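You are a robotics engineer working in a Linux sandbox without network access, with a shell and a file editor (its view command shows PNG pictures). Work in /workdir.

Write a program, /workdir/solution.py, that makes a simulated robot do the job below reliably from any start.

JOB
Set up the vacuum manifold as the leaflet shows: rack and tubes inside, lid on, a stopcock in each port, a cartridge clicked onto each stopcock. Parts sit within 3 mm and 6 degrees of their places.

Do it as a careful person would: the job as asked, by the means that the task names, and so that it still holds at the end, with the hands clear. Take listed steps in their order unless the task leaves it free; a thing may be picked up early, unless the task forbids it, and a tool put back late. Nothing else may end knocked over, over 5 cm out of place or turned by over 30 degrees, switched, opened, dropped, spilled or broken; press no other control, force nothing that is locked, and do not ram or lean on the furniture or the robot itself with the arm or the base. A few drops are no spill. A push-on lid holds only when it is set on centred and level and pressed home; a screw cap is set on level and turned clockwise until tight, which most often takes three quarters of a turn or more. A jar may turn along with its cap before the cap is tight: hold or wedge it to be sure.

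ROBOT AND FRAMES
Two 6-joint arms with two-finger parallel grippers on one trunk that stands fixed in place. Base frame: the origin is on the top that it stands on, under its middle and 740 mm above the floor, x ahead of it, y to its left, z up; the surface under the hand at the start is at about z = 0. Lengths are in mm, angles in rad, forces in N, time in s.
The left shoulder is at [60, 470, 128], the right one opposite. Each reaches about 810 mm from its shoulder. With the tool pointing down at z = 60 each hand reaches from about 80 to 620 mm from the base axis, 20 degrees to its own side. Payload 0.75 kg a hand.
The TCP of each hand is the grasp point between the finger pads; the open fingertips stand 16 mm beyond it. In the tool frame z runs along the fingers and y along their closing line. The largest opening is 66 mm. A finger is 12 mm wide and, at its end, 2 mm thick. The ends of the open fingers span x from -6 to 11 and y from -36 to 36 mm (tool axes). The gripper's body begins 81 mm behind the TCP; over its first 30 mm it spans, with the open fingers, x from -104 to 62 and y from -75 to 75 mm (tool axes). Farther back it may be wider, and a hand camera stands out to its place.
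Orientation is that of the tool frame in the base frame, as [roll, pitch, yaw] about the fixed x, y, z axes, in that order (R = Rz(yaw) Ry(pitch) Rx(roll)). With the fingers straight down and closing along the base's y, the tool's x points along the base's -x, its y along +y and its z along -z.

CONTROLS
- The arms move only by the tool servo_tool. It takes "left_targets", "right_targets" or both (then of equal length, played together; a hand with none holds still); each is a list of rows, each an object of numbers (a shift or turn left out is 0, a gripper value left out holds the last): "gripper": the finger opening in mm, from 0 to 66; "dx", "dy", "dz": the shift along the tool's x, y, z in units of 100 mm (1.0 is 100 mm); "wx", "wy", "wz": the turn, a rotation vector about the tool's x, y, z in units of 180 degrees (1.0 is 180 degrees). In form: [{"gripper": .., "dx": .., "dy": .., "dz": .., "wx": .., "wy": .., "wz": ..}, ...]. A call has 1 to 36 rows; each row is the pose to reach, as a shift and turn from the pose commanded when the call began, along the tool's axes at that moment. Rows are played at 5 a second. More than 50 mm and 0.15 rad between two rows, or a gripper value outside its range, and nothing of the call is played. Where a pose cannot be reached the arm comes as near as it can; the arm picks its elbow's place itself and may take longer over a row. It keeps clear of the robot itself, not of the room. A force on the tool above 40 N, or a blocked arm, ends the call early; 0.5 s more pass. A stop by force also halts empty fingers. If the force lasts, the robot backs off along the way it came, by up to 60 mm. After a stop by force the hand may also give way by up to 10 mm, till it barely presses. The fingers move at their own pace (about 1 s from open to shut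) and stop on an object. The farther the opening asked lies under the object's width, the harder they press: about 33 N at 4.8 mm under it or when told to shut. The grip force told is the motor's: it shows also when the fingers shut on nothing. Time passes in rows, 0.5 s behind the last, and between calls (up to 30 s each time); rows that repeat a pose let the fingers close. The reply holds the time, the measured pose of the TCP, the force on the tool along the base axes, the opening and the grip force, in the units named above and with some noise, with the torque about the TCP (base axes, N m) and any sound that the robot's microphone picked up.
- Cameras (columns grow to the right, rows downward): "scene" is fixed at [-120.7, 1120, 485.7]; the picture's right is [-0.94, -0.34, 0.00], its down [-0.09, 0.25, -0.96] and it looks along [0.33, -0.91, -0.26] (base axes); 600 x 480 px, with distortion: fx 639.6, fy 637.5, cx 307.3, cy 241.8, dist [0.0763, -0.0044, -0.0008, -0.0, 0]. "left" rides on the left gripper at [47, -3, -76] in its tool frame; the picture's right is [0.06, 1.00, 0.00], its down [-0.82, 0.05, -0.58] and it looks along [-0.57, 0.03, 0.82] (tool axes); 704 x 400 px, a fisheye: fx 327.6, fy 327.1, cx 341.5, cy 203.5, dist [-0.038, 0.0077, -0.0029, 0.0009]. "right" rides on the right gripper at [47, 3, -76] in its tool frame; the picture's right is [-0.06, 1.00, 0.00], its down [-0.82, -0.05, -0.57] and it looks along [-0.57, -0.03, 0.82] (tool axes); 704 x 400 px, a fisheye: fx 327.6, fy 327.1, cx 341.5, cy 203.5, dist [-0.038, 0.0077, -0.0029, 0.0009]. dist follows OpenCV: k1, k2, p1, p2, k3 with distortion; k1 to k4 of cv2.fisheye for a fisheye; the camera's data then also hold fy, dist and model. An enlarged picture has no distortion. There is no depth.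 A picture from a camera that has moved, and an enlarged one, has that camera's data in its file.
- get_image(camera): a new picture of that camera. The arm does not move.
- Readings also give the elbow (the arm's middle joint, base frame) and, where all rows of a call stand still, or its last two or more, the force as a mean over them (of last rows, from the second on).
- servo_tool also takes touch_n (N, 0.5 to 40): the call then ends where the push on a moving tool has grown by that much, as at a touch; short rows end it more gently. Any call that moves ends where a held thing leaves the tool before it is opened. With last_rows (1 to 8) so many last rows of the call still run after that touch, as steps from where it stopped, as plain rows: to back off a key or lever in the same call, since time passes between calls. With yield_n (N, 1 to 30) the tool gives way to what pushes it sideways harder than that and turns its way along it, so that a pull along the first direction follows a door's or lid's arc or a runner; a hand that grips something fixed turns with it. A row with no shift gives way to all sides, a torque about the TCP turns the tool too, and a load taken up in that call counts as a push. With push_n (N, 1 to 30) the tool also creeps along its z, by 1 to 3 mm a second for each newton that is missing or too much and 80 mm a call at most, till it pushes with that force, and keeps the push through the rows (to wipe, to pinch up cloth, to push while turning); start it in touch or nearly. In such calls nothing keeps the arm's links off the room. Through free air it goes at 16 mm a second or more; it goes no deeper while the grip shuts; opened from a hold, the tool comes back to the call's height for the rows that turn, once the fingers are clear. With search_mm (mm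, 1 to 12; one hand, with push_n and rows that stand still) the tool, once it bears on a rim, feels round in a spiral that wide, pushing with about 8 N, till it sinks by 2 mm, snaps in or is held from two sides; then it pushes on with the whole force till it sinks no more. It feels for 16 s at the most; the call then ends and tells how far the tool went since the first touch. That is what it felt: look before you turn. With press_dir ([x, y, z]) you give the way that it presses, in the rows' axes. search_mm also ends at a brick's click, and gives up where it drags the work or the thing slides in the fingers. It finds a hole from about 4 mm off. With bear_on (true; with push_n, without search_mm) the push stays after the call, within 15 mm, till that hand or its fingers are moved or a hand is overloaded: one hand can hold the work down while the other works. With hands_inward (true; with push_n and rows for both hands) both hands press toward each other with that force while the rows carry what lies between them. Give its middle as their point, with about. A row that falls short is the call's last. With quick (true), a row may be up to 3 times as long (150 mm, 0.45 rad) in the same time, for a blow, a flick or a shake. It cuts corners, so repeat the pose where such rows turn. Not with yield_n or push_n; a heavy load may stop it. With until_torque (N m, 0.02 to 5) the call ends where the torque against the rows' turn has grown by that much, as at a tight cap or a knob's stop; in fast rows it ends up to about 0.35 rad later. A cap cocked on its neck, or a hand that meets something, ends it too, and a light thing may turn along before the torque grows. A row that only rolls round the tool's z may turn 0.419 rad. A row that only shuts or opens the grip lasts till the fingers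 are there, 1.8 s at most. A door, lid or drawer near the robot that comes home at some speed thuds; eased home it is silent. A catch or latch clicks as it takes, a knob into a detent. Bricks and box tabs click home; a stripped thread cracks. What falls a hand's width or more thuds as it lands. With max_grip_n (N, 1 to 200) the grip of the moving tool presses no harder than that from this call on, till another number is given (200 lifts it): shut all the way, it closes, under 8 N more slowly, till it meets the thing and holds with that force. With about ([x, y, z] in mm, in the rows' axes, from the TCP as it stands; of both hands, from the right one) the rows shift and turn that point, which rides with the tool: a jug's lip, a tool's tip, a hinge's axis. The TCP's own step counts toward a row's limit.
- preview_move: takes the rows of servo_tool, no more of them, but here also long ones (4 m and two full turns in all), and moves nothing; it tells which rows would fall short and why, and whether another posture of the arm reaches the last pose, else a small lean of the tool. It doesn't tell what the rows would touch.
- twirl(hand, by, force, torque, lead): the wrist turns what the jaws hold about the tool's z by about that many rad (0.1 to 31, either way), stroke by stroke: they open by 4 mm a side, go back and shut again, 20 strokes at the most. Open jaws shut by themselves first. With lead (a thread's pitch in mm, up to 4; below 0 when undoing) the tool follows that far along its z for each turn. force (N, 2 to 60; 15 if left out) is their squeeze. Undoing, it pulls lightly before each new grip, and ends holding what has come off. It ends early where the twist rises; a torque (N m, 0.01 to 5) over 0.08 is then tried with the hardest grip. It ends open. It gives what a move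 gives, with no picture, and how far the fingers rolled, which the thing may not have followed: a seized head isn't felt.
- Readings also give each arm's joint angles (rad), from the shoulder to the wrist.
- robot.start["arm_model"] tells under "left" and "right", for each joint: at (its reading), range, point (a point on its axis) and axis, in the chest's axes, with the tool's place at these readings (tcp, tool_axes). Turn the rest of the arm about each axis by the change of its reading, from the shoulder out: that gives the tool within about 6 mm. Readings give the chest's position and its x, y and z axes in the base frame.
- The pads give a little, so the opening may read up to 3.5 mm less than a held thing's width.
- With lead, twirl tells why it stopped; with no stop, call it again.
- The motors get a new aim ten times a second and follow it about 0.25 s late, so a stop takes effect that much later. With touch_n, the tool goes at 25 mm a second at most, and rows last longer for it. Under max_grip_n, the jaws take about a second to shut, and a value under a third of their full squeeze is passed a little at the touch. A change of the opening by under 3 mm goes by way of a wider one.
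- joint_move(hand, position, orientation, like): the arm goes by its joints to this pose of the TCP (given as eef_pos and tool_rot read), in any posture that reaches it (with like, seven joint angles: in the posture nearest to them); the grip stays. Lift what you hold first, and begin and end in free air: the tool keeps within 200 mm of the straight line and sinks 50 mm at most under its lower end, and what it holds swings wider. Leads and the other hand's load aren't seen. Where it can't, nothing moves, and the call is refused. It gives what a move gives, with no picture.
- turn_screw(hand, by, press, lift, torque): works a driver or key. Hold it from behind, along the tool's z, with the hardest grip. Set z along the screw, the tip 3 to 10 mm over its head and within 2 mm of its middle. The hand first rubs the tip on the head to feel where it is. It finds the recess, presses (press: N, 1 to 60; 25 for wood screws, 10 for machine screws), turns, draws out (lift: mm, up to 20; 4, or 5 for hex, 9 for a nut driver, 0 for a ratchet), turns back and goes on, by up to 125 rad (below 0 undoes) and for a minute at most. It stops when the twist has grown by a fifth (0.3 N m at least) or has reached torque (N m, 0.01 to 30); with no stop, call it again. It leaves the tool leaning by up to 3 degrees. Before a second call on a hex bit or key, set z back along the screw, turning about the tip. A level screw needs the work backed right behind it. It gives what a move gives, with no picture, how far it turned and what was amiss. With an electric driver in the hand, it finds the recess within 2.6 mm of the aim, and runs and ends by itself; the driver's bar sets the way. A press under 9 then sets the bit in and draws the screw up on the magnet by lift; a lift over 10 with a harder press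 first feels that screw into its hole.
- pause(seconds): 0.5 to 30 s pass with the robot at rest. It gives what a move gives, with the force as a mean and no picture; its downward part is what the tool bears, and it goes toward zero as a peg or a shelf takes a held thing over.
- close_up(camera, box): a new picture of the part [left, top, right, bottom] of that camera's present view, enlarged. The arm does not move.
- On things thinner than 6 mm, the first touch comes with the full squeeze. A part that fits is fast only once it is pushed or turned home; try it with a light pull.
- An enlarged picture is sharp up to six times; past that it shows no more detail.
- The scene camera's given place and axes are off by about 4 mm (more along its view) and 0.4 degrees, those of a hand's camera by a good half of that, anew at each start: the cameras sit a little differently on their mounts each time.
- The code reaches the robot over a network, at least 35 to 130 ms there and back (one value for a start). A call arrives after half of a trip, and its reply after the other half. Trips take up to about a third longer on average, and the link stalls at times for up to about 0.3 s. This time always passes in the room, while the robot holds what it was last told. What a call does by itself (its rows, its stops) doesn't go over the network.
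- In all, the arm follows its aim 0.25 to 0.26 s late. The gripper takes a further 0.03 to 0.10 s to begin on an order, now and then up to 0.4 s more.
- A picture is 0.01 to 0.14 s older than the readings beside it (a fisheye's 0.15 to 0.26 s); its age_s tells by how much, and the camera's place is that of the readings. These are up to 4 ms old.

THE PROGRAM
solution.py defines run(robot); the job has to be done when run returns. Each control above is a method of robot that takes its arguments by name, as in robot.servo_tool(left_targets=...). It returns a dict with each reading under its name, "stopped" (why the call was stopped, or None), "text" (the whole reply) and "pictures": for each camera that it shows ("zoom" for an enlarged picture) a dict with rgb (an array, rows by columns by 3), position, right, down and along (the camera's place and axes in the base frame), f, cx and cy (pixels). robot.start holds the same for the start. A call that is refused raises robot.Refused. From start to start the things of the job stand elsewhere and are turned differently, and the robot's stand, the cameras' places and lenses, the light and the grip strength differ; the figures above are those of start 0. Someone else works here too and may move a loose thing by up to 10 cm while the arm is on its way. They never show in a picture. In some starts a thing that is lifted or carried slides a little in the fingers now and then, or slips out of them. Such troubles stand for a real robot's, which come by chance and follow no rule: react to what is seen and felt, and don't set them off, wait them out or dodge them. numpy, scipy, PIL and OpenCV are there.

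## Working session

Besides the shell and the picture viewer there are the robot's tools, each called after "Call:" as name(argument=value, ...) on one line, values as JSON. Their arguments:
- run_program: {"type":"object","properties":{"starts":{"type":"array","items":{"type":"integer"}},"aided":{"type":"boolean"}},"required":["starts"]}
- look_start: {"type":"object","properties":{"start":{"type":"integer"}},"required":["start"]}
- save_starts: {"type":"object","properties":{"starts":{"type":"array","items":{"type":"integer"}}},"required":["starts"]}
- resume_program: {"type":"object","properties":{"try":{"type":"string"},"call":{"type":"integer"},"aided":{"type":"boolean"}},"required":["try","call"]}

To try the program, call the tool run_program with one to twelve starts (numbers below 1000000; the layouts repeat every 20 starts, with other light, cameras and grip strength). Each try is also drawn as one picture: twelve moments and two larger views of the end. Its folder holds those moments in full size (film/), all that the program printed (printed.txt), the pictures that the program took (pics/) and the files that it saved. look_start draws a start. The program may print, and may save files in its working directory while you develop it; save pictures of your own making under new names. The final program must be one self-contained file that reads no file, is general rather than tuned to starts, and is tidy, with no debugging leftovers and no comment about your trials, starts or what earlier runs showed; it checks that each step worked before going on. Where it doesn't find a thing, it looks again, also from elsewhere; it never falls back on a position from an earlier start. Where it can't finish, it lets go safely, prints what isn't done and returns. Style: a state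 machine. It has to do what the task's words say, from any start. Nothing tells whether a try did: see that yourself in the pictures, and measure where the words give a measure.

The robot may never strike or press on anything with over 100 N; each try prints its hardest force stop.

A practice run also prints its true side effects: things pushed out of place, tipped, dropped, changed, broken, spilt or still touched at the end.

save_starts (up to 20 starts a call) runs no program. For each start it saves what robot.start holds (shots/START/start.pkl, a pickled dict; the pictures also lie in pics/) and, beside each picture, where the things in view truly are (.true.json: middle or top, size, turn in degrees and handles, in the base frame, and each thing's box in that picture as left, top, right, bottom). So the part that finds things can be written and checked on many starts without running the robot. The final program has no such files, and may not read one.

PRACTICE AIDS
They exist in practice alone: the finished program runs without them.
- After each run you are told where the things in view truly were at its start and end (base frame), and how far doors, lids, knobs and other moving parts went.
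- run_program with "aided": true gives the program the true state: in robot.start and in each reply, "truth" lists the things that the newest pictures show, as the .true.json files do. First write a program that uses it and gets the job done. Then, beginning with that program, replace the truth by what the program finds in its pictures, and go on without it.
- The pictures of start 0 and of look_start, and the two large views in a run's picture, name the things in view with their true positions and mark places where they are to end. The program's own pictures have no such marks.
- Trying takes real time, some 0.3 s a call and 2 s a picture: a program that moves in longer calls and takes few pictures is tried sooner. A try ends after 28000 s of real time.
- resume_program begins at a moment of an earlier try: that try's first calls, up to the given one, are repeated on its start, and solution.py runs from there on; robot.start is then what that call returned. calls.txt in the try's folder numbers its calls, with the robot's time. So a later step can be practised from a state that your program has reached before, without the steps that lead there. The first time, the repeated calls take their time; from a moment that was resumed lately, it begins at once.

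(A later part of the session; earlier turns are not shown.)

```bash
cd /workdir; cat src/c_vis.py src/d_filter.py
```

```text
# ---------------------------------------------------------------- pictures and edge fitting

def sample(image, pixels):
    flat = pixels.reshape(-1, 2).astype(np.float32)
    rows = np.concatenate([flat, np.zeros((-len(flat) % 512, 2), np.float32)]).reshape(-1, 512, 2)
    out = cv2.remap(image, rows, None, cv2.INTER_LINEAR, borderMode=cv2.BORDER_REPLICATE)
    return out.reshape(-1, 3)[:len(flat)].reshape(pixels.shape[:-1] + (3,))


def response(step, contrast):
    """How well a measured colour step agrees with the expected one; weak ones may go either way."""
    size = np.sqrt((step * step) @ np.float32([1, 2, 2]))
    signed = (step * unit(contrast).astype(np.float32)).sum(-1)
    sure = (np.abs(contrast[..., 0]) > .3) | (norm(contrast[..., 1:]) > .2)
    return np.where(sure, signed, np.maximum(signed, .7 * size))


@lru_cache(None)
def template(kind, direction):
    """A few edge points of that kind as seen from that direction, favouring the ones that stand out."""
    box = bounds(kind)
    points, _, side, contrast = outline(SHAPES[kind], box.corners.mean(0) + 350 * unit(direction), box.size / 35)
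    worth = np.cumsum(np.minimum(norm(contrast), .5) + .06)
    return np.float32([points, side, contrast])[:, np.searchsorted(worth, (np.arange(56) + .5) / 56 * worth[-1])]


class Picture:
    """A close-up. Poses handed to its methods are in the camera's frame."""

    def __init__(self, data, arm):
        self.arm, self.f, self.middle = arm, data['f'], np.array([data['cx'], data['cy']])
        rgb = cv2.GaussianBlur(np.asarray(data['rgb'], np.float32), (0, 0), .8)
        plain = rgb[::6, ::6].reshape(-1, 3)
        plain = plain[(plain.min(1) > 40) & (plain.max(1) < np.minimum(250, 1.35 * plain.min(1)))]
        white = np.median(plain / plain.mean(1, keepdims=True), 0) if len(plain) > 200 else np.ones(3)
        mix = np.array([[1 / 3, 1 / 3, 1 / 3], [1, -1, 0], [.5, .5, -1]]) / white
        self.levels = [cv2.transform(rgb, mix)]
        for _ in range(4):
            self.levels.append(cv2.pyrDown(self.levels[-1]))
        self.free = np.zeros(rgb.shape[:2], np.uint8)
        self.free[3:-3, 3:-3] = 1

    def pixels(self, points):
        return points[..., :2] * (self.f / np.maximum(points[..., 2:], 2)) + self.middle.astype(points.dtype)

    def rays(self, pixels):
        flat = (np.asarray(pixels, float) - self.middle) / self.f
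        return unit(np.concatenate([flat, np.ones_like(flat[..., :1])], -1))

    def cover(self, solids, M, margin):
        """Marks what these solids hide."""
        for solid in solids:
            corners = carry(M, solid.corners)
            hull = cv2.convexHull(self.pixels(corners).astype(np.int32))
            cv2.fillConvexPoly(self.free, hull, 0)
            cv2.polylines(self.free, [hull], True, 0, int(2 * margin * self.f / 100) + 1)

    def shows(self, pixels):
        rows, columns = self.free.shape
        return self.free[np.clip(pixels[..., 1], 0, rows - 1).astype(int),
                         np.clip(pixels[..., 0], 0, columns - 1).astype(int)] > 0

    def coloured(self, paint):
        light, red, yellow = np.moveaxis(self.levels[0], -1, 0)
        red, yellow = red / (light + 15), yellow / (light + 15)
        return (self.free > 0) & {
            'red': (red > .42) & (red > 1.15 * yellow), 'green': (red < -.27) & (yellow > -.12),
            'blue': (yellow < -.36) & (red < -.1), 'brass': (yellow > .42) & (red > .1) & (red < .8 * yellow)}[paint]

    def blobs(self, paint):
        """Sight lines to the patches of that colour, with their solid angles."""
        _, _, stats, middles = cv2.connectedComponentsWithStats(self.coloured(paint).astype(np.uint8))
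        return [(ray, area * ray[2] ** 3 / self.f ** 2)
                for ray, area in zip(self.rays(middles[1:]), stats[1:, 4]) if area >= 6]

    def support(self, kind, poses, blur, plain):
        """For each pose, the evidence for that kind's edges, from blur mm to both sides; plain weighs the uncoloured ones."""
        eyes = unit(-np.einsum('nji,nj->ni', poses[:, :3, :3], place(poses, bounds(kind).corners.mean(0))))
        keys, which = np.unique(np.round(eyes * 3.5).astype(int), axis=0, return_inverse=True)
        points, side, contrast = np.stack([template(kind, tuple(key)) for key in keys], 1)[:, which.ravel()]
        level = int(np.clip(np.log2(blur * self.f / max(np.median(poses[:, 2, 3]), 50)) + .3, 0, len(self.levels) - 1))
        poses = poses.astype(np.float32)
        inner, outer = (self.pixels((points + sign * np.float32(blur) * side) @ poses[:, :3, :3].transpose(0, 2, 1)
                                    + poses[:, None, :3, 3]) for sign in (-1, 1))
        a, b = (sample(self.levels[level], at / 2 ** level) for at in (inner, outer))
        evidence = response((a - b) / ((a + b)[..., :1] / 2 + 15), contrast)
        vivid = norm(contrast[..., 1:]) > .2
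        evidence = np.tanh(evidence / np.where(vivid, .4, np.clip(blur / 10, .08, .25))) * (self.shows(inner) & self.shows(outer))
        weights = np.where(vivid, 1, plain)
        return (evidence * weights).sum(1) / (weights.sum(1) + 3)

    def sift(self, kind, poses, S, blurs, pivot=(0, 0, 0), plain=1.):
        """Keeps the best supported poses and scatters new ones round them, ever more finely; best first."""
        for blur, finer in zip(blurs, blurs[1:]):
            best = poses[np.argsort(-self.support(kind, poses, blur, plain))[:30]]
            steps = scatter(S * (finer / blurs[0]) ** 2, (12, len(best)))
            poses = np.r_[best, (nudged(best @ pose(pivot), steps) @ pose(np.negative(pivot))).reshape(-1, 4, 4)]
        return poses[np.argsort(-self.support(kind, poses, blurs[-1], plain))]


class Fit:
    """Draws a model's edges onto those in the picture, from the pose M and within the prior (M0, S)."""

    def __init__(self, picture, edges, M, M0, S, reaches):
        self.M, self.count, self.matched, self.least, self.colour, self.merit, self.surprise = M, 0, 0, 0, 0, 0, 0
        stiffness = np.linalg.inv(S + 1e-8 * np.eye(6))
        for reach in reaches:
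            points, tangents, side, contrast = edges(self.M)
            arms = points @ self.M[:3, :3].T
            seen = arms + self.M[:3, 3]
            at = picture.pixels(seen)
            keep = picture.shows(at)
            if keep.sum() < 8:
                return
            arms, seen, at, contrast = arms[keep], seen[keep], at[keep], contrast[keep]
            along = unit(picture.pixels(seen + .1 * tangents[keep] @ self.M[:3, :3].T) - at)
            across = along[:, ::-1] * [-1, 1]
            outward = picture.pixels(seen + .1 * side[keep] @ self.M[:3, :3].T) - at
            across *= np.where((outward * across).sum(1) < 0, -1, 1)[:, None]
            offsets, strength = self.peaks(picture, at, along, across, contrast, reach + 2)
            slope = np.c_[across, -(across * seen[:, :2]).sum(1) / seen[:, 2]] * picture.f / seen[:, 2:]
            J = np.c_[slope, np.cross(arms, slope)]
            step, rows, astray = np.zeros(6), np.arange(len(J)), between(M0, self.M)
            for scale in np.geomspace(reach, max(reach / 3, .7), 4):
                weights = strength / (1 + ((offsets - (J @ step)[:, None]) / scale) ** 2) ** 2
                best = weights.argmax(1)
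                weighted = J.T * weights[rows, best] * (.15 / scale ** 2)
                self.H, pull = weighted @ J, weighted @ offsets[rows, best]
                step = np.linalg.solve(self.H + stiffness, pull - stiffness @ astray)
            self.M, self.pull = nudged(self.M, step), pull - self.H @ step
        tolerance = max(1.1, .2 * picture.f / self.M[2, 3])
        good = (np.abs(offsets[rows, best] - J @ step) < tolerance) & (strength[rows, best] > 0)
        bright, plain = norm(contrast[:, 1:]) > .35, np.clip(norm(contrast), .1, .3)
        self.count, self.matched = len(J), np.average(good, weights=plain)
        whole, found = ((J.T * (plain * these)) @ J + 5 * stiffness for these in (1, good))
        self.least = np.linalg.eigvals(np.linalg.solve(whole, found)).real.min()  # the share matched in the worst direction
        self.colour = good[bright].mean() if bright.sum() > 5 else self.matched
        self.merit = (good * np.sqrt(strength[rows, best])).sum() / (len(J) + 10) * (1 + .3 * self.least)
        astray = between(M0, self.M)
        self.surprise = astray @ stiffness @ astray

    def sound(self):
        return self.matched > .55 and self.colour > .45 and self.least > .15 and self.surprise < 30

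    @staticmethod
    def peaks(picture, at, along, across, contrast, reach):
        """The candidate edges on a short line across each model edge: offsets in pixels, and weights."""
        line = at[:, None] + np.arange(-reach - 2, reach + 3)[:, None] * across[:, None]
        profile = sum(sample(picture.levels[0], line + d * along[:, None]) for d in (-1.5, 0, 1.5)) / 3
        step = (profile[:, :-2] - profile[:, 2:]) / (profile[..., :1].mean(1, keepdims=True) + 15)
        r = response(step, contrast[:, None]) * picture.shows(line[:, 1:-1])
        a, b, c = r[:, :-2], r[:, 1:-1], r[:, 2:]
        peak = (b > a) & (b >= c) & (b > np.clip(3.5 * np.median(np.abs(np.diff(step[..., 0]))), .01, .025))
        offsets = np.arange(-reach, reach + 1) + peak * .5 * (a - c) / np.where(peak, a - 2 * b + c, 1)
        b = b * peak
        return offsets, np.clip(b / .2, 0, 1) ** .7 * np.sqrt(b / (b.max(1, keepdims=True) + 1e-6))


# ---------------------------------------------------------------- the filter

def spread(shift, degrees):
    """The covariance of a step."""
    return np.diag(np.r_[np.broadcast_to(shift, 3), np.broadcast_to(degrees, 3) * DEG] ** 2)


def lever(arm):
    """Maps a body's step at one point to its step at another, arm away."""
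    return np.eye(6) - np.kron([[0, 1], [0, 0]], skew(arm))


def twice(T):
    return np.kron(np.eye(2), T[:3, :3])


class Node:
    """A pose on a parent's (or on the table), with six uncertain numbers in the filter."""

    def __init__(self, world, parent, local, doubt):
        self.world, self.parent, self.local = world, parent, local
        self.rows = slice(len(world.P), len(world.P) + 6)
        world.P = np.pad(world.P, (0, 6))
        world.nodes.append(self)
        self.blur(doubt)

    @property
    def pose(self):
        return self.parent.pose @ self.local if self.parent else self.local

    def slope(self):
        """How the filter's numbers nudge this pose."""
        J, above = np.zeros((6, len(self.world.P))), np.eye(4)
        if self.parent:
            above = self.parent.pose
            J = lever(above[:3, :3] @ self.local[:3, 3]) @ self.parent.slope()
        J[:, self.rows] += twice(above)
        return J

    def seen_from(self, frame):
        """This pose in another node's frame, and its slope."""
        if frame is None:
            return self.pose, self.slope()
        A, B = frame.pose, self.pose
        return inverse(A) @ B, twice(A).T @ (self.slope() - lever(B[:3, 3] - A[:3, 3]) @ frame.slope())

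    def expected(self, frame):
        M, J = self.seen_from(frame)
        return M, J @ self.world.P @ J.T

    def correct(self, step):
        self.local = nudged(self.local, step)

    def blur(self, doubt):
        self.world.P[self.rows, self.rows] += doubt

    def attach(self, parent, doubt):
        """From now on it rides on that parent."""
        self.local, J = self.seen_from(parent)
        self.parent, P = parent, self.world.P
        P[self.rows] = J @ P
        P[:, self.rows] = P @ J.T
        self.blur(doubt)

    def reset(self, parent, local, doubt):
        self.parent, self.local = parent, local
        self.world.P[self.rows], self.world.P[:, self.rows] = 0, 0
        self.blur(doubt)

    def observe(self, frame, M, H, pull=0, floor=0):
        """Takes in that this pose is M in that frame, with information H; floor is what no measure resolves."""
        P, applied = self.world.P, np.zeros(len(self.world.P))
        for _ in range(2):
            now, J = self.seen_from(frame)
            gain = P @ J.T @ np.linalg.inv(np.eye(6) + H @ (J @ P @ J.T + floor))
            total = gain @ (H @ (between(now, M) + J @ applied) + pull)
            for node in self.world.nodes:
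                node.correct((total - applied)[node.rows])
            applied = total
        P -= gain @ H @ J @ P
        P[:] = (P + P.T) / 2


class Thing(Node):
    def __init__(self, world, kind, parent, local, doubt):
        super().__init__(world, parent, local, doubt)
        self.kind, self.solids, self.box = kind, SHAPES[kind], bounds(kind)
        self.seat, self.misses = None, 0

    @property
    def middle(self):
        return place(self.pose, self.box.corners.mean(0))
```

```bash
cd /workdir; cat src/e_arm.py
```

```text
# ---------------------------------------------------------------- an arm with its camera

SLACK = np.array([3.3, 2.6, 3, 1.8, .8, 3.3]) / 1000  # friction: how far each joint trails its command, unloaded
STIFFNESS = np.array([43, 265, 227, 10, 37, 10.4]) * 1000  # N mm / rad


def dense(side, path, shift, turn):
    """The joint path with its steps cut up so that none moves the tool by more than that."""
    out = [path[0]]
    for a, b in zip(path, path[1:]):
        T = frames(side, np.linspace(a, b, 9))[6]
        size = max(np.max(norm(between(A, B).reshape(2, 3)) / (shift, turn)) for A, B in zip(T, T[1:]))
        out += list(np.linspace(a, b, int(8.3 * size) + 2)[1:])
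    return np.array(out)


def sag(side, q):
    """How far each joint's command has to lie off it to bear the arm's own weight."""
    F = frames(side, q)
    lumps = (F[2, :3, 3], 1, 2), (F[3, :3, 3], .8, 3), (place(F[6], (-10, 0, -120)), .9, 6)
    moment = sum(mass * np.cross(at - F[:6, :3, 3], Z) * (np.arange(6) < borne)[:, None] for at, mass, borne in lumps)
    return np.einsum('nij,nj,ni->n', F[:6, :3, :3], AXES, moment) * (0, 2, 2, 11, 6.5, 0) * 1e-5


def camera_pose(data):
    T = pose(data['position'])
    u, _, v = np.linalg.svd(np.c_[data['right'], data['down'], data['along']])
    T[:3, :3] = u @ v
    return T


class Arm(Node):
    """Its numbers in the filter are the errors of the six joint readings."""

    def __init__(self, world, robot, side):
        super().__init__(world, None, np.zeros(6), np.diag((np.array([.7, .7, .7, 1.3, .7, 2.7]) * DEG) ** 2))
        self.robot, self.side, self.held = robot, side, None
        self.note(robot.start)
        self.optics = {key: robot.start['pictures'][side][key] for key in ('f', 'fy', 'cx', 'cy', 'dist')}
        self.extent = np.array(robot.start['pictures'][side]['rgb'].shape[1::-1])
        self.mount = inverse(frames(side, self.reading)[6]) @ camera_pose(robot.start['pictures'][side])
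        self.lens = Node(world, self, self.mount, spread(2.5, .3))
        self.tips = Thing(world, 'fingertips', self, np.eye(4), spread(.3, .2))
        self.command, self.trim = self.reading + sag(side, self.reading), np.zeros(6)
        self.push = np.zeros(3)  # the force that the hand is to exert

    @property
    def q(self):
        return self.reading + self.local

    @property
    def pose(self):
        return frames(self.side, self.q)[6]

    def slope(self):
        J = np.zeros((6, len(self.world.P)))
        J[:, self.rows] = jacobian(self.side, self.q)
        return J

    def correct(self, step):
        self.local = self.local + step

    def note(self, reply):
        roll, pitch, yaw = reply[self.side + '_tool_rot']
        self.reading = joints(self.side, pose(reply[self.side + '_eef_pos'], yaw * Z) @ turned(Y, pitch) @ turned(X, roll))
        self.gap, self.force = reply[self.side + '_finger_gap'], np.array(reply[self.side + '_contact_force'])
        self.text = reply['text']

    def wake(self):
        """Commands the pose that the arm is in, so that the command is known from here on."""
        T = frames(self.side, self.command)[6]
        angles = heading(T[2, [2, 1]]), -np.arcsin(T[2, 0]), heading(T[:2, 0])
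        self.note(self.robot.joint_move(hand=self.side, position=T[:3, 3].tolist(), orientation=[float(a) for a in angles]))

    def play(self, commands, gap=None, pace=1., **options):
        """Runs through these joint commands; a stop is Trouble."""
        commands = dense(self.side, [self.command, *commands], 45 * pace, .14 * pace)[1:]
        for chunk in np.array_split(commands, -(-len(commands) // 36)):
            poses = inverse(frames(self.side, self.command)[6]) @ frames(self.side, chunk)[6]
            steps = [between(np.eye(4), T) / np.repeat([100, np.pi], 3) for T in poses]
            rows = [dict(zip(('dx', 'dy', 'dz', 'wx', 'wy', 'wz'), step.tolist())) for step in steps]
            if gap is not None:
                rows[0]['gripper'] = float(gap)
            reply = self.robot.servo_tool(**{self.side + '_targets': rows}, **options)
            self.note(reply)
            self.command = self.reading if reply['stopped'] else chunk[-1]
            if reply['stopped']:
                raise Trouble(f"the {self.side} arm stopped: {reply['stopped']}")

    def grip(self, gap):
        self.play([self.command] * 2, gap)

    def lead(self, reading, way):
        """The command that brings the joints to this reading when they move that way."""
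        droop = sag(self.side, reading) + self.push @ jacobian(self.side, reading)[:3] / STIFFNESS
        return reading + droop + self.trim + way * (SLACK + .5 * np.abs(droop))

    def follow(self, path, gap=None, pace=1., free=True, **options):
        """Takes the true joints along the path; in free air it learns how far they fall short."""
        path = np.array([self.q, *path]) - self.local
        self.blur(np.diag(np.abs(np.diff(path, axis=0)).sum(0) * 1e-3 ** 2))
        ways = np.clip(np.diff(path, axis=0) / 1e-4, -1, 1)
        commands = [self.lead(reading, way) for reading, way in zip(path[1:], ways)]
        self.play(commands + [commands[-1]] * 2 + [self.lead(path[-1], 0)], gap, pace, **options)
        if free:
            self.trim = self.trim + .25 * np.abs(ways[-1]) * (path[-1] - self.reading)

    def glide(self, T, step=2., **options):
        """Takes the tool straight to that pose, step mm a row."""
        whole = between(self.pose, T)
        rows = int(max(norm(whole[:3]), 200 * norm(whole[3:]), 12) / step) + 1
        path = joints(self.side, nudged(self.pose, np.linspace(0, whole, rows + 1)[1:]))
        if not np.isfinite(path).all() or np.abs(np.diff(np.r_[[self.q], path], axis=0)).max() > .5:
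            raise Trouble(f'the {self.side} arm cannot go straight there')
        self.follow(path, **options)

    def press(self, force):
        """Leans with this force on what the hand touches, lets up again, and tells whether that clicked."""
        extra = force @ jacobian(self.side, self.reading)[:3] / STIFFNESS
        self.play([self.command + share * extra for share in (.1, .2, .35, .5, .65, .8, 1, 1, 1)])
        clicked, rest = 'click' in self.text, self.lead(self.reading, 0)
        self.play([rest + .5 * extra, rest])
        return clicked

    def fisheye(self, points):
        """Where points in the camera's frame show in its whole picture."""
        angle = np.arctan2(norm(points[..., :2]), points[..., 2])
        angle = angle * np.polyval(np.r_[self.optics['dist'][::-1], 1], angle ** 2)
        return (unit(points[..., :2]) * angle[..., None] * (self.optics['f'], self.optics['fy'])
                + (self.optics['cx'], self.optics['cy']))

    def close_up(self, points, margin=0.):
        """A picture round these points of the room, with the fingers masked."""
        at = self.fisheye(carry(inverse(self.lens.pose), points))
        low, high = np.clip(at.min(0) - margin, 0, self.extent), np.clip(at.max(0) + margin, 0, self.extent)
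        half = np.clip((high - low).max() / 2, 45, self.extent[1] / 2)
        middle = np.clip((low + high) / 2, half, self.extent - half)
        box = [int(edge) for edge in np.r_[middle - half, middle + half]]
        return self.develop(self.robot.close_up(camera=self.side, box=box)['pictures']['zoom'])

    def develop(self, data):
        self.reading = joints(self.side, camera_pose(data) @ inverse(self.mount))
        picture = Picture(data, self)
        if self.gap > OPEN - 1.5 and self.tips.expected(self.lens)[1][0, 0] > .2 ** 2:
            self.world.track(picture, self.tips, False)
        picture.cover(jaws(self.gap), inverse(self.lens.local), 1 + 2 * np.sqrt(self.lens.expected(self)[1][0, 0]))
        return picture
```

```bash
cd /workdir; cat src/f_world.py src/g_plan.py
```

```text
# ---------------------------------------------------------------- what is where

BIG = ('tube tray', 'parts tray', 'rack', 'lid', 'tank', 'leaflet')
MARKS = {'stopcock': ('red', 45, ((0, 6, 18), (0, -10, 18))), 'cartridge': ('green', 170, ((0, 0, 60),))}  # mm2, places
ROUND = ('tube', 'cartridge')
ROUGH = {'tube tray': 4, 'parts tray': 3, 'leaflet': 12}  # how much less exact these models are
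DOTS = np.array([(u + scale * x, v - .27 * scale * x, 0, red) for x in SLOTS for u, v, scale, red in (  # on the leaflet
    (54.5, 194, .335, 1), (-151, 79, .326, 1), (-48.5, 80, .262, 1), (-48.5, 92.5, .262, -1), (53, 109, .33, -1))])
ON_TABLE = Block((-60, -590, -10), (730, 590, 100))
Hint = namedtuple('Hint', 'kind at eye')


def meet(eye, rays, height):
    """Where falling sight lines come to that height."""
    return eye + rays * ((height - eye[2]) / np.minimum(rays[..., 2], -.01))[..., None]


def resting(kind, n):
    """Random poses over the origin in which a small part stands or lies, on the table or on something low."""
    spin, yaw = RANDOM.uniform(-np.pi, np.pi, (2, n))
    tilt = np.where(RANDOM.random(n) < (.1 if kind in ROUND else .4), 0, RANDOM.normal(90, 11, n)) * DEG
    T = turned(Z, yaw) @ turned(Y, tilt) @ turned(Z, spin)
    corners = np.concatenate([solid.corners for solid in SHAPES[kind]])
    T[:, 2, 3] = RANDOM.choice([0, 0, 0, 4, 4, 11, 18, 32], n) - (T[:, 2, :3] @ corners.T).min(1)
    return T


def loosely(kind, T, shift, degrees):
    """The covariance of a step that takes a part at T about its middle; a round part's spin is left out."""
    moved = twice(T) @ lever(-bounds(kind).corners.mean(0))
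    return moved @ spread(shift, (degrees, degrees, degrees * (kind not in ROUND))) @ moved.T


def resolution(thing, M):
    """The covariance of what one picture cannot tell about a pose in the camera's frame."""
    size, distance, ray = thing.box.size, norm(M[:3, 3]), unit(M[:3, 3])
    R = spread(.08 + distance / 1800, 14 / size + distance / 5000)
    R[:3, :3] += np.outer(ray, ray) * (distance * (.1 / size + .002)) ** 2
    return R * ROUGH.get(thing.kind, 1) ** 2


class World:
    """The filter's covariance P, the things found so far, and hints: where colours suggest a small part."""

    def __init__(self):
        self.P, self.nodes, self.things, self.hints = np.zeros((0, 0)), [], [], []
        self.clutter = 300  # things not yet found may be as high as this

    def all(self, kind):
        return [thing for thing in self.things if thing.kind == kind]

    def the(self, kind):
        return next(iter(self.all(kind)), None)

    def add(self, kind, parent, local, doubt):
        self.things.append(Thing(self, kind, parent, local, doubt))
        return self.things[-1]

    def forget(self, thing):
        self.things.remove(thing)

    def hidden(self, eye, points, but=None):
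        """Which of these points the known things hide from the eye."""
        out = first_hit(POLE, eye, points) < 1
        for thing in self.things:
            back = inverse(thing.pose)
            start, ends = place(back, eye), carry(back, points)
            near = np.flatnonzero(thing.box.hit(start, ends - start, 0) < 1)
            if len(near) and thing is not but:
                out[near] |= first_hit(thing.solids, start, ends[near], -.2) < 1 - 1.5 / norm(ends[near] - start)
        return out

    def edges(self, picture, kind, but=None):
        """A function from a pose in the camera's frame to the edges that would show."""
        C = picture.arm.lens.pose

        def visible(M):
            found = outline(SHAPES[kind], inverse(M)[:3, 3], max(5 * norm(M[:3, 3]) / picture.f, .4))
            keep = found[0][:, 2] > -2 if kind == 'fingertips' else ~self.hidden(C[:3, 3], carry(C @ M, found[0]), but)
            return [column[keep] for column in found]
        return visible

    def share(self, picture, kind, M, but=None):
        """How much of the outline shows."""
        C, points = picture.arm.lens.pose, outline(SHAPES[kind], inverse(M)[:3, 3], bounds(kind).size / 20)[0]
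        shows = picture.shows(picture.pixels(carry(M, points))) & (carry(M, points)[:, 2] > 20)
        return np.mean(shows & ~self.hidden(C[:3, 3], carry(C @ M, points), but)) if shows.any() else 0.

    def locate(self, picture, thing, extra=0):
        """The best fit within what is known of the thing's pose, widened by extra."""
        M0, S = thing.expected(picture.arm.lens)
        S, edges, pixel = S + extra, self.edges(picture, thing.kind, thing), norm(M0[:3, 3]) / picture.f
        doubt = np.sqrt(np.trace(S[:2, :2]) + np.trace(S[3:, 3:]) * (thing.box.size / 4) ** 2)
        S = S + resolution(thing, M0)
        fit = Fit(picture, edges, M0, M0, S, (int(np.clip(2 * doubt / pixel, 5, 14)), 5, 3))
        if doubt > 3 * pixel and fit.matched < .8:
            blurs = np.geomspace(np.clip(doubt / 2, 2 * pixel, thing.box.size / 10), max(1.5 * pixel, .4), 4)
            start = picture.sift(thing.kind, nudged(M0, scatter(S, 400)), S / 4, blurs)[0]
            fit = max(fit, Fit(picture, edges, start, M0, S, (7, 4, 3)), key=lambda f: f.merit)
        return fit

    def track(self, picture, thing, loose=True):
        """Refits a known thing, allowing a loose one to have shifted. True: seen, False: gone, None: out of sight."""
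        lens = picture.arm.lens
        if self.share(picture, thing.kind, thing.seen_from(lens)[0], thing) < min(.25, 12 / thing.box.size):
            return None
        for extra in (0 * np.eye(6), spread(3, 400 / thing.box.size))[:1 + loose]:
            fit = self.locate(picture, thing, extra)
            if fit.count < 25:
                return None
            if fit.sound():
                thing.blur(extra)
                thing.observe(lens, fit.M, fit.H, fit.pull, resolution(thing, fit.M))
                return True
        return False

    def update(self, picture, kinds=None):
        """Refits the things in the picture, the best known first, and spots new ones; returns those seen."""
        seen = []
        for thing in sorted(self.things, key=lambda thing: (thing.parent is not picture.arm, -thing.box.size)):
            if kinds is None or thing.kind in kinds:
                found = self.track(picture, thing)
                if found:
                    seen.append(thing)
                thing.misses = 0 if found else thing.misses + (found is False)
        return seen + self.spot(picture)

    def propose(self, picture, kind, poses, doubt, blurs):
        """The best fit that a search among these poses in the room leads to, either way round."""
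        C, S = picture.arm.lens.expected(None)
        best = picture.sift(kind, inverse(C) @ poses, twice(C).T @ doubt @ twice(C), blurs)[0]
        moved = lever((C @ best)[:3, 3] - C[:3, 3])
        S = twice(C).T @ (4 * doubt + moved @ S @ moved.T) @ twice(C)
        fits = [Fit(picture, self.edges(picture, kind), M, M, S, (8, 5, 3)) for M in (best, best @ turned(Z, np.pi))]
        return max(fits, key=lambda fit: fit.merit)

    def discover(self, picture):
        """Searches the picture for the big things that are still missing; they stand upright."""
        for kind in BIG[:-1]:
            if self.the(kind):
                continue
            C, free = picture.arm.lens.pose, picture.free.copy()
            for thing in self.things:
                if 'tray' in thing.kind and kind not in ('rack', 'lid'):
                    picture.cover(thing.solids[:1], inverse(C) @ thing.pose, 1)
            pixels = RANDOM.uniform(0, free.shape[::-1], (16000, 2))
            places = meet(C[:3, 3], picture.rays(pixels[picture.shows(pixels)]) @ C[:3, :3].T, 0)
            places = places[ON_TABLE.distance(places) < 0]
            if len(places) > 500:
                poses = pose(places, np.outer(RANDOM.uniform(-np.pi, np.pi, len(places)), Z))
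                fit = self.propose(picture, kind, poses, spread((10, 10, 5), (1.5, 1.5, 6)), (12, 12, 8, 5, 3, 2))
                if 'tray' in kind:
                    other = 'tube tray' if kind == 'parts tray' else 'parts tray'
                    rival = self.propose(picture, other, np.array([C @ fit.M]), spread(2, .3), (2, 2))
                    kind, fit = max((kind, fit), (other, rival), key=lambda pair: pair[1].merit)
                if fit.sound() and self.share(picture, kind, fit.M) > .65 and not self.the(kind):
                    self.adopt(picture, kind, fit)
            picture.free = free
        if not self.the('leaflet'):
            self.find_leaflet(picture)

    def find_leaflet(self, picture):
        """Its edges are faint, but its drawings show rows of red handles and green bands."""
        C, dots = picture.arm.lens.pose, carry(LEAN, DOTS[:, :3])
        tint = picture.levels[0] / (picture.levels[0][..., :1] + 15)
        tint = (cv2.GaussianBlur(tint, (0, 0), 1) - cv2.GaussianBlur(tint, (0, 0), 7)) * picture.free[..., None]
        peaks = np.argwhere((tint == cv2.dilate(tint, np.ones((5, 5))))[..., 1] & (tint[..., 1] > .06))
        rays = picture.rays(peaks[np.argsort(-tint[(*peaks.T, 1)])[:80], ::-1]) @ C[:3, :3].T
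        turns = turned(Z, np.arange(0, 360, 4) * DEG)
        poses = np.concatenate([pose(meet(C[:3, 3], rays, dot[2]))[:, None] @ turns @ pose(-dot) for dot in dots[10:13]])
        poses = poses[ON_TABLE.distance(poses[:, 0, :3, 3]) < 30].reshape(-1, 4, 4)
        if not len(poses):
            return
        for reach in (6, 4, 2, 1, 0):
            at = picture.pixels(carry(inverse(C) @ poses, dots))
            score = (np.tanh(sample(tint, at)[..., 1] * DOTS[:, 3] / .06) * picture.shows(at)).sum(1)
            best = poses[np.argsort(-score)[:20]]
            steps = scatter(spread(reach, (reach / 5, reach / 5, reach / 3)), (60, len(best)))
            poses = np.r_[best, nudged(best, steps).reshape(-1, 4, 4)]
        if score.max() > max(19, .8 * picture.shows(at[score.argmax()]).sum()):
            M = inverse(C) @ best[0]
            S = twice(C).T @ loosely('leaflet', best[0], 6, 2) @ twice(C)
            self.adopt(picture, 'leaflet', Fit(picture, self.edges(picture, 'leaflet'), M, M, S, (8, 5, 3)))

    def adopt(self, picture, kind, fit):
        """Adds a big thing, on the table or on the tray under it."""
        lens = picture.arm.lens
        W = lens.pose @ fit.M
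        raised = kind in ('rack', 'lid')
        level = pose((*W[:2, 3], 2 * raised), heading(W[:3, 0]) * Z)
        thing = self.add(kind, None, level, spread((30, 30, .2 + 2 * raised), (.05 + .5 * raised,) * 2 + (20,)))
        thing.observe(lens, fit.M, fit.H, fit.pull, resolution(thing, fit.M))
        if kind == 'tube tray':
            for x, y in grid(BARS, (-62, 0, 62)):
                self.add('tube', thing, pose((x, y, 4)), spread((1, 1, .5), (1, 1, 0)))

    def explains(self, eye, ray, kind):
        """Whether a patch of that kind's colour on this sight line may be on a known thing."""
        for thing in self.things:
            back = inverse(thing.pose)
            if thing.kind == kind and (thing.parent or not thing.misses):
                if norm(np.cross(carry(thing.pose, MARKS[kind][2]) - eye, ray)).min() < 8 + norm(thing.middle - eye) / 60:
                    return True
            elif thing.kind == 'leaflet' or thing.kind == 'tank':
                solid = thing.solids[0 if thing.kind == 'leaflet' else -2]
                if np.isfinite(solid.hit(place(back, eye), ray[None] @ back[:3, :3].T, -2)):
                    return True
        return False

    def spot(self, picture):
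        """Makes small parts of the unexplained coloured patches that show sharply enough, and hints of the rest."""
        lens, found = picture.arm.lens, []
        eye, back = lens.pose[:3, 3], inverse(lens.pose)
        self.hints = [hint for hint in self.hints
                      if not picture.shows(picture.pixels(place(back, hint.at))) or self.hidden(eye, hint.at[None])[0]]
        for kind, (paint, area, marks) in MARKS.items():
            for ray, size in sorted(picture.blobs(paint), key=lambda blob: -blob[1])[:40]:
                ray = back[:3, :3].T @ ray
                at = meet(eye, ray, np.array([15, 45]))
                at = at[int(self.hidden(eye, at[:1])[0])]
                if ON_TABLE.distance(at[None]) > 0 or not .15 < size * norm(at - eye) ** 2 / area < 4 or self.explains(eye, ray, kind):
                    continue
                if norm(at - eye) / picture.f < .42 and self.identify(picture, kind, ray):
                    found.append(self.things[-1])
                elif all(hint.kind != kind or norm(hint.at - at) > 15 for hint in self.hints):
                    self.hints.append(Hint(kind, at, eye))
        self.hints = [hint for hint in self.hints if not self.explains(hint.eye, unit(hint.at - hint.eye), hint.kind)]
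        return found

    def identify(self, picture, kind, ray):
        """Adds the small part whose coloured mark lies on this sight line, if its shape fits there."""
        lens, marks = picture.arm.lens, MARKS[kind][2]
        poses = resting(kind, 4000)
        at = carry(poses, marks)[np.arange(4000), np.arange(4000) % len(marks)]
        poses[:, :3, 3] += meet(lens.pose[:3, 3], ray, at[:, 2]) - at
        poses = picture.sift(kind, inverse(lens.pose) @ poses, spread((1.2, 1.2, 5), 6), (2, 2, 1.4, 1, .7), marks[0], .05)[:30]
        fits = []
        for flip in pose(marks[0]) @ turned(Y, [0, np.pi]) @ pose(np.negative(marks[0])):
            M = picture.sift(kind, poses @ flip, spread((.3, .3, 3), 3), (.8, .8, .6, .45), marks[0])[0]
            fits.append(Fit(picture, self.edges(picture, kind), M, M, loosely(kind, M, 5, 8), (7, 4, 3)))
        fit = max(fits, key=lambda fit: fit.merit)
        W = lens.pose @ fit.M
        if not fit.sound() or self.share(picture, kind, fit.M) < .6:
            return False
        for old in self.all(kind):
            if norm(old.middle - place(W, old.box.corners.mean(0))) < (25 if old.misses else 7):
                self.forget(old)
        thing = self.add(kind, None, W, loosely(kind, W, 30, 30))
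        thing.observe(lens, fit.M, fit.H, fit.pull, resolution(thing, fit.M))
        return True


# ---------------------------------------------------------------- keeping clear

ROOM = [Block((-900, -900, -99), (999, 999, 0)), Block((-900, -900, 0), (999, -598, 2000)),
        Block((738, -900, 0), (999, 999, 2000)), *POLE,
        *(solid for x, y, _ in SHOULDERS.values() for solid in (
            post(112, 0, 22, at=(x, y)), post(72, 0, 170, at=(x, y)), slab(70, 60, 0, 80, at=(x - 120, y))))]
ELSEWHERE = {'left': Block((-900, -900, 0), (999, -330, 2000)), 'right': Block((-900, 330, 0), (999, 999, 2000))}
LIMBS = ((1, Rod((0, 0, 0), (0, 0, 300), 30)), (2, Rod((0, 0, 0), (0, 0, 270), 20)))
BALLS = np.array([  # frame, x, y, z, radius
    *((6, 0, y, -85, 29) for y in (-54, -18, 18, 54)), (6, 47, 0, -78, 21), (6, -88, 0, -122, 29), (6, -55, 0, -125, 29),
    (6, 0, 0, -130, 40), (6, 0, 0, -165, 38), (6, 0, 0, -200, 38), *((2, 0, 0, z, 34) for z in range(50, 300, 50)),
    (2, 0, 0, 0, 55), *((1, 0, 0, z, 32) for z in (150, 200, 250, 300))], float)


def finger_balls(gap):
    back = np.array([1, 4, 8, 13, 20, 30, 42, 58])
    return np.array([(6, 3.45 - .1 * d + across * (5 + .3 * d - r), side * (gap / 2 + .07 * d + r), 16 - d, r)
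                     for d, r in zip(back, .8 + .2 * back) for across in (-1, 0, 1) for side in (-1, 1)])


def clearance(arm, q, gap, skip=(), load=None):
    """For each set of joint angles: the room round the arm and its load (30 at most), and their lowest height."""
    balls = np.r_[BALLS, finger_balls(gap)]
    if load:
        low, high = load.box.corners[[0, -1]]
        lattice = grid(*(np.linspace(a, b, int((b - a) / 25) + 2) for a, b in zip(low, high)))
        balls = np.r_[balls, [(6, *point, 0) for point in carry(load.local, lattice)]]
    F = frames(arm.side, q)
    points = np.concatenate([carry(F[i], balls[balls[:, 0] == i, 1:4]) for i in (6, 2, 1)], 1)
    radii = np.concatenate([balls[balls[:, 0] == i, 4] for i in (6, 2, 1)])
    lowest = (points[..., 2] - radii)[:, :-4].min(1)
    room = np.full(points.shape[:2], 30.)
    for i, limb in LIMBS:
        hand = carry(inverse(F[i]), points[:, :7]).reshape(-1, 3)
        room[:, :7] = np.minimum(room[:, :7], limb.distance(hand).reshape(-1, 7) - radii[:7] + 12)
    points, radii, room = points.reshape(-1, 3), np.tile(radii, len(q)), room.ravel()
    groups = [(np.eye(4), solid, [solid]) for solid in ROOM + [ELSEWHERE[arm.side]]]
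    groups += [(thing.pose, thing.box, thing.solids) for thing in arm.world.things
               if thing not in skip and not isinstance(thing.parent, Arm)]
    reach = np.ascontiguousarray(np.r_[points.T - radii, -points.T - radii])
    for T, box, solids in groups:
        corners = carry(T, box.corners)
        near = np.flatnonzero((reach < np.r_[corners.max(0), -corners.min(0)][:, None] + 30).all(0))
        local = carry(inverse(T), points[near])
        for solid in solids if len(near) else ():
            if not (isinstance(solid, Rod) and solid.length < .1):
                room[near] = np.minimum(room[near], solid.distance(local) - radii[near])
    return np.c_[room.reshape(len(q), -1).min(1), lowest]


def route(arm, goal, gap):
    """A clear joint path to the goal, by way of places above or behind its ends."""
    def ways_out(q):
        T = frames(arm.side, q)[6]
        shifts = [up * Z - back * T[:3, 2] for up, back in ((50, 0), (120, 0), (200, 0), (0, 70), (90, 60), (0, 150))]
        out = joints(arm.side, pose(shifts) @ T)
        raised = [np.r_[q[0], lean, elbow, q[3:]] for lean, elbow in ((-.3, 1.5), (-.1, .9), (q[1] - .4, q[2]))]
        return [q, *out[within(out)], *(r for r in raised if within(r))]

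    ends = np.array([arm.q, goal])
    tips, rooms = frames(arm.side, ends)[6, :, :3, 3], clearance(arm, ends, gap, load=arm.held)
    starts, finishes = ways_out(ends[0]), ways_out(ends[1])
    stops = starts + finishes

    @lru_cache(None)
    def clear(i, j):
        q = dense(arm.side, [stops[i], stops[j]], 12, .1)
        away = norm(frames(arm.side, q)[6, :, None, :3, 3] - tips)
        wanted = np.minimum((rooms - 1 + away[..., None] * (.08, .35)).min(1), (18, arm.world.clutter))
        return (clearance(arm, q, gap, load=arm.held) > wanted).all()

    def length(way):
        return sum(norm((stops[i] - stops[j]) * (2, 2, 2, 1, 1, .5)) + .1 * (i != j) for i, j in zip(way, way[1:]))

    last = len(starts)
    for way in sorted(((0, i, j, last) for i in range(last) for j in range(last, len(stops))), key=length):
        if all(i == j or clear(i, j) for i, j in (way[:2], way[2:], way[1:3])):
            return [stops[j] for i, j in zip(way, way[1:]) if i != j]
    return None


def viewpoints(arm, targets, distance, yaws, tilts, aside):
    """Joint angles at which the camera has the targets that far away, and that far aside of the tool's z."""
    T = pointing(yaws, tilts)
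    T[:, :3, 3] = targets - place(T, arm.mount[:3, 3] + distance * np.array([-np.sin(aside), 0, np.cos(aside)]))
    q = joints(arm.side, T)
    q = q[within(q)]
    return q[(clearance(arm, q, OPEN, load=arm.held) > (20, arm.world.clutter)).all(1)] if len(q) else q
```

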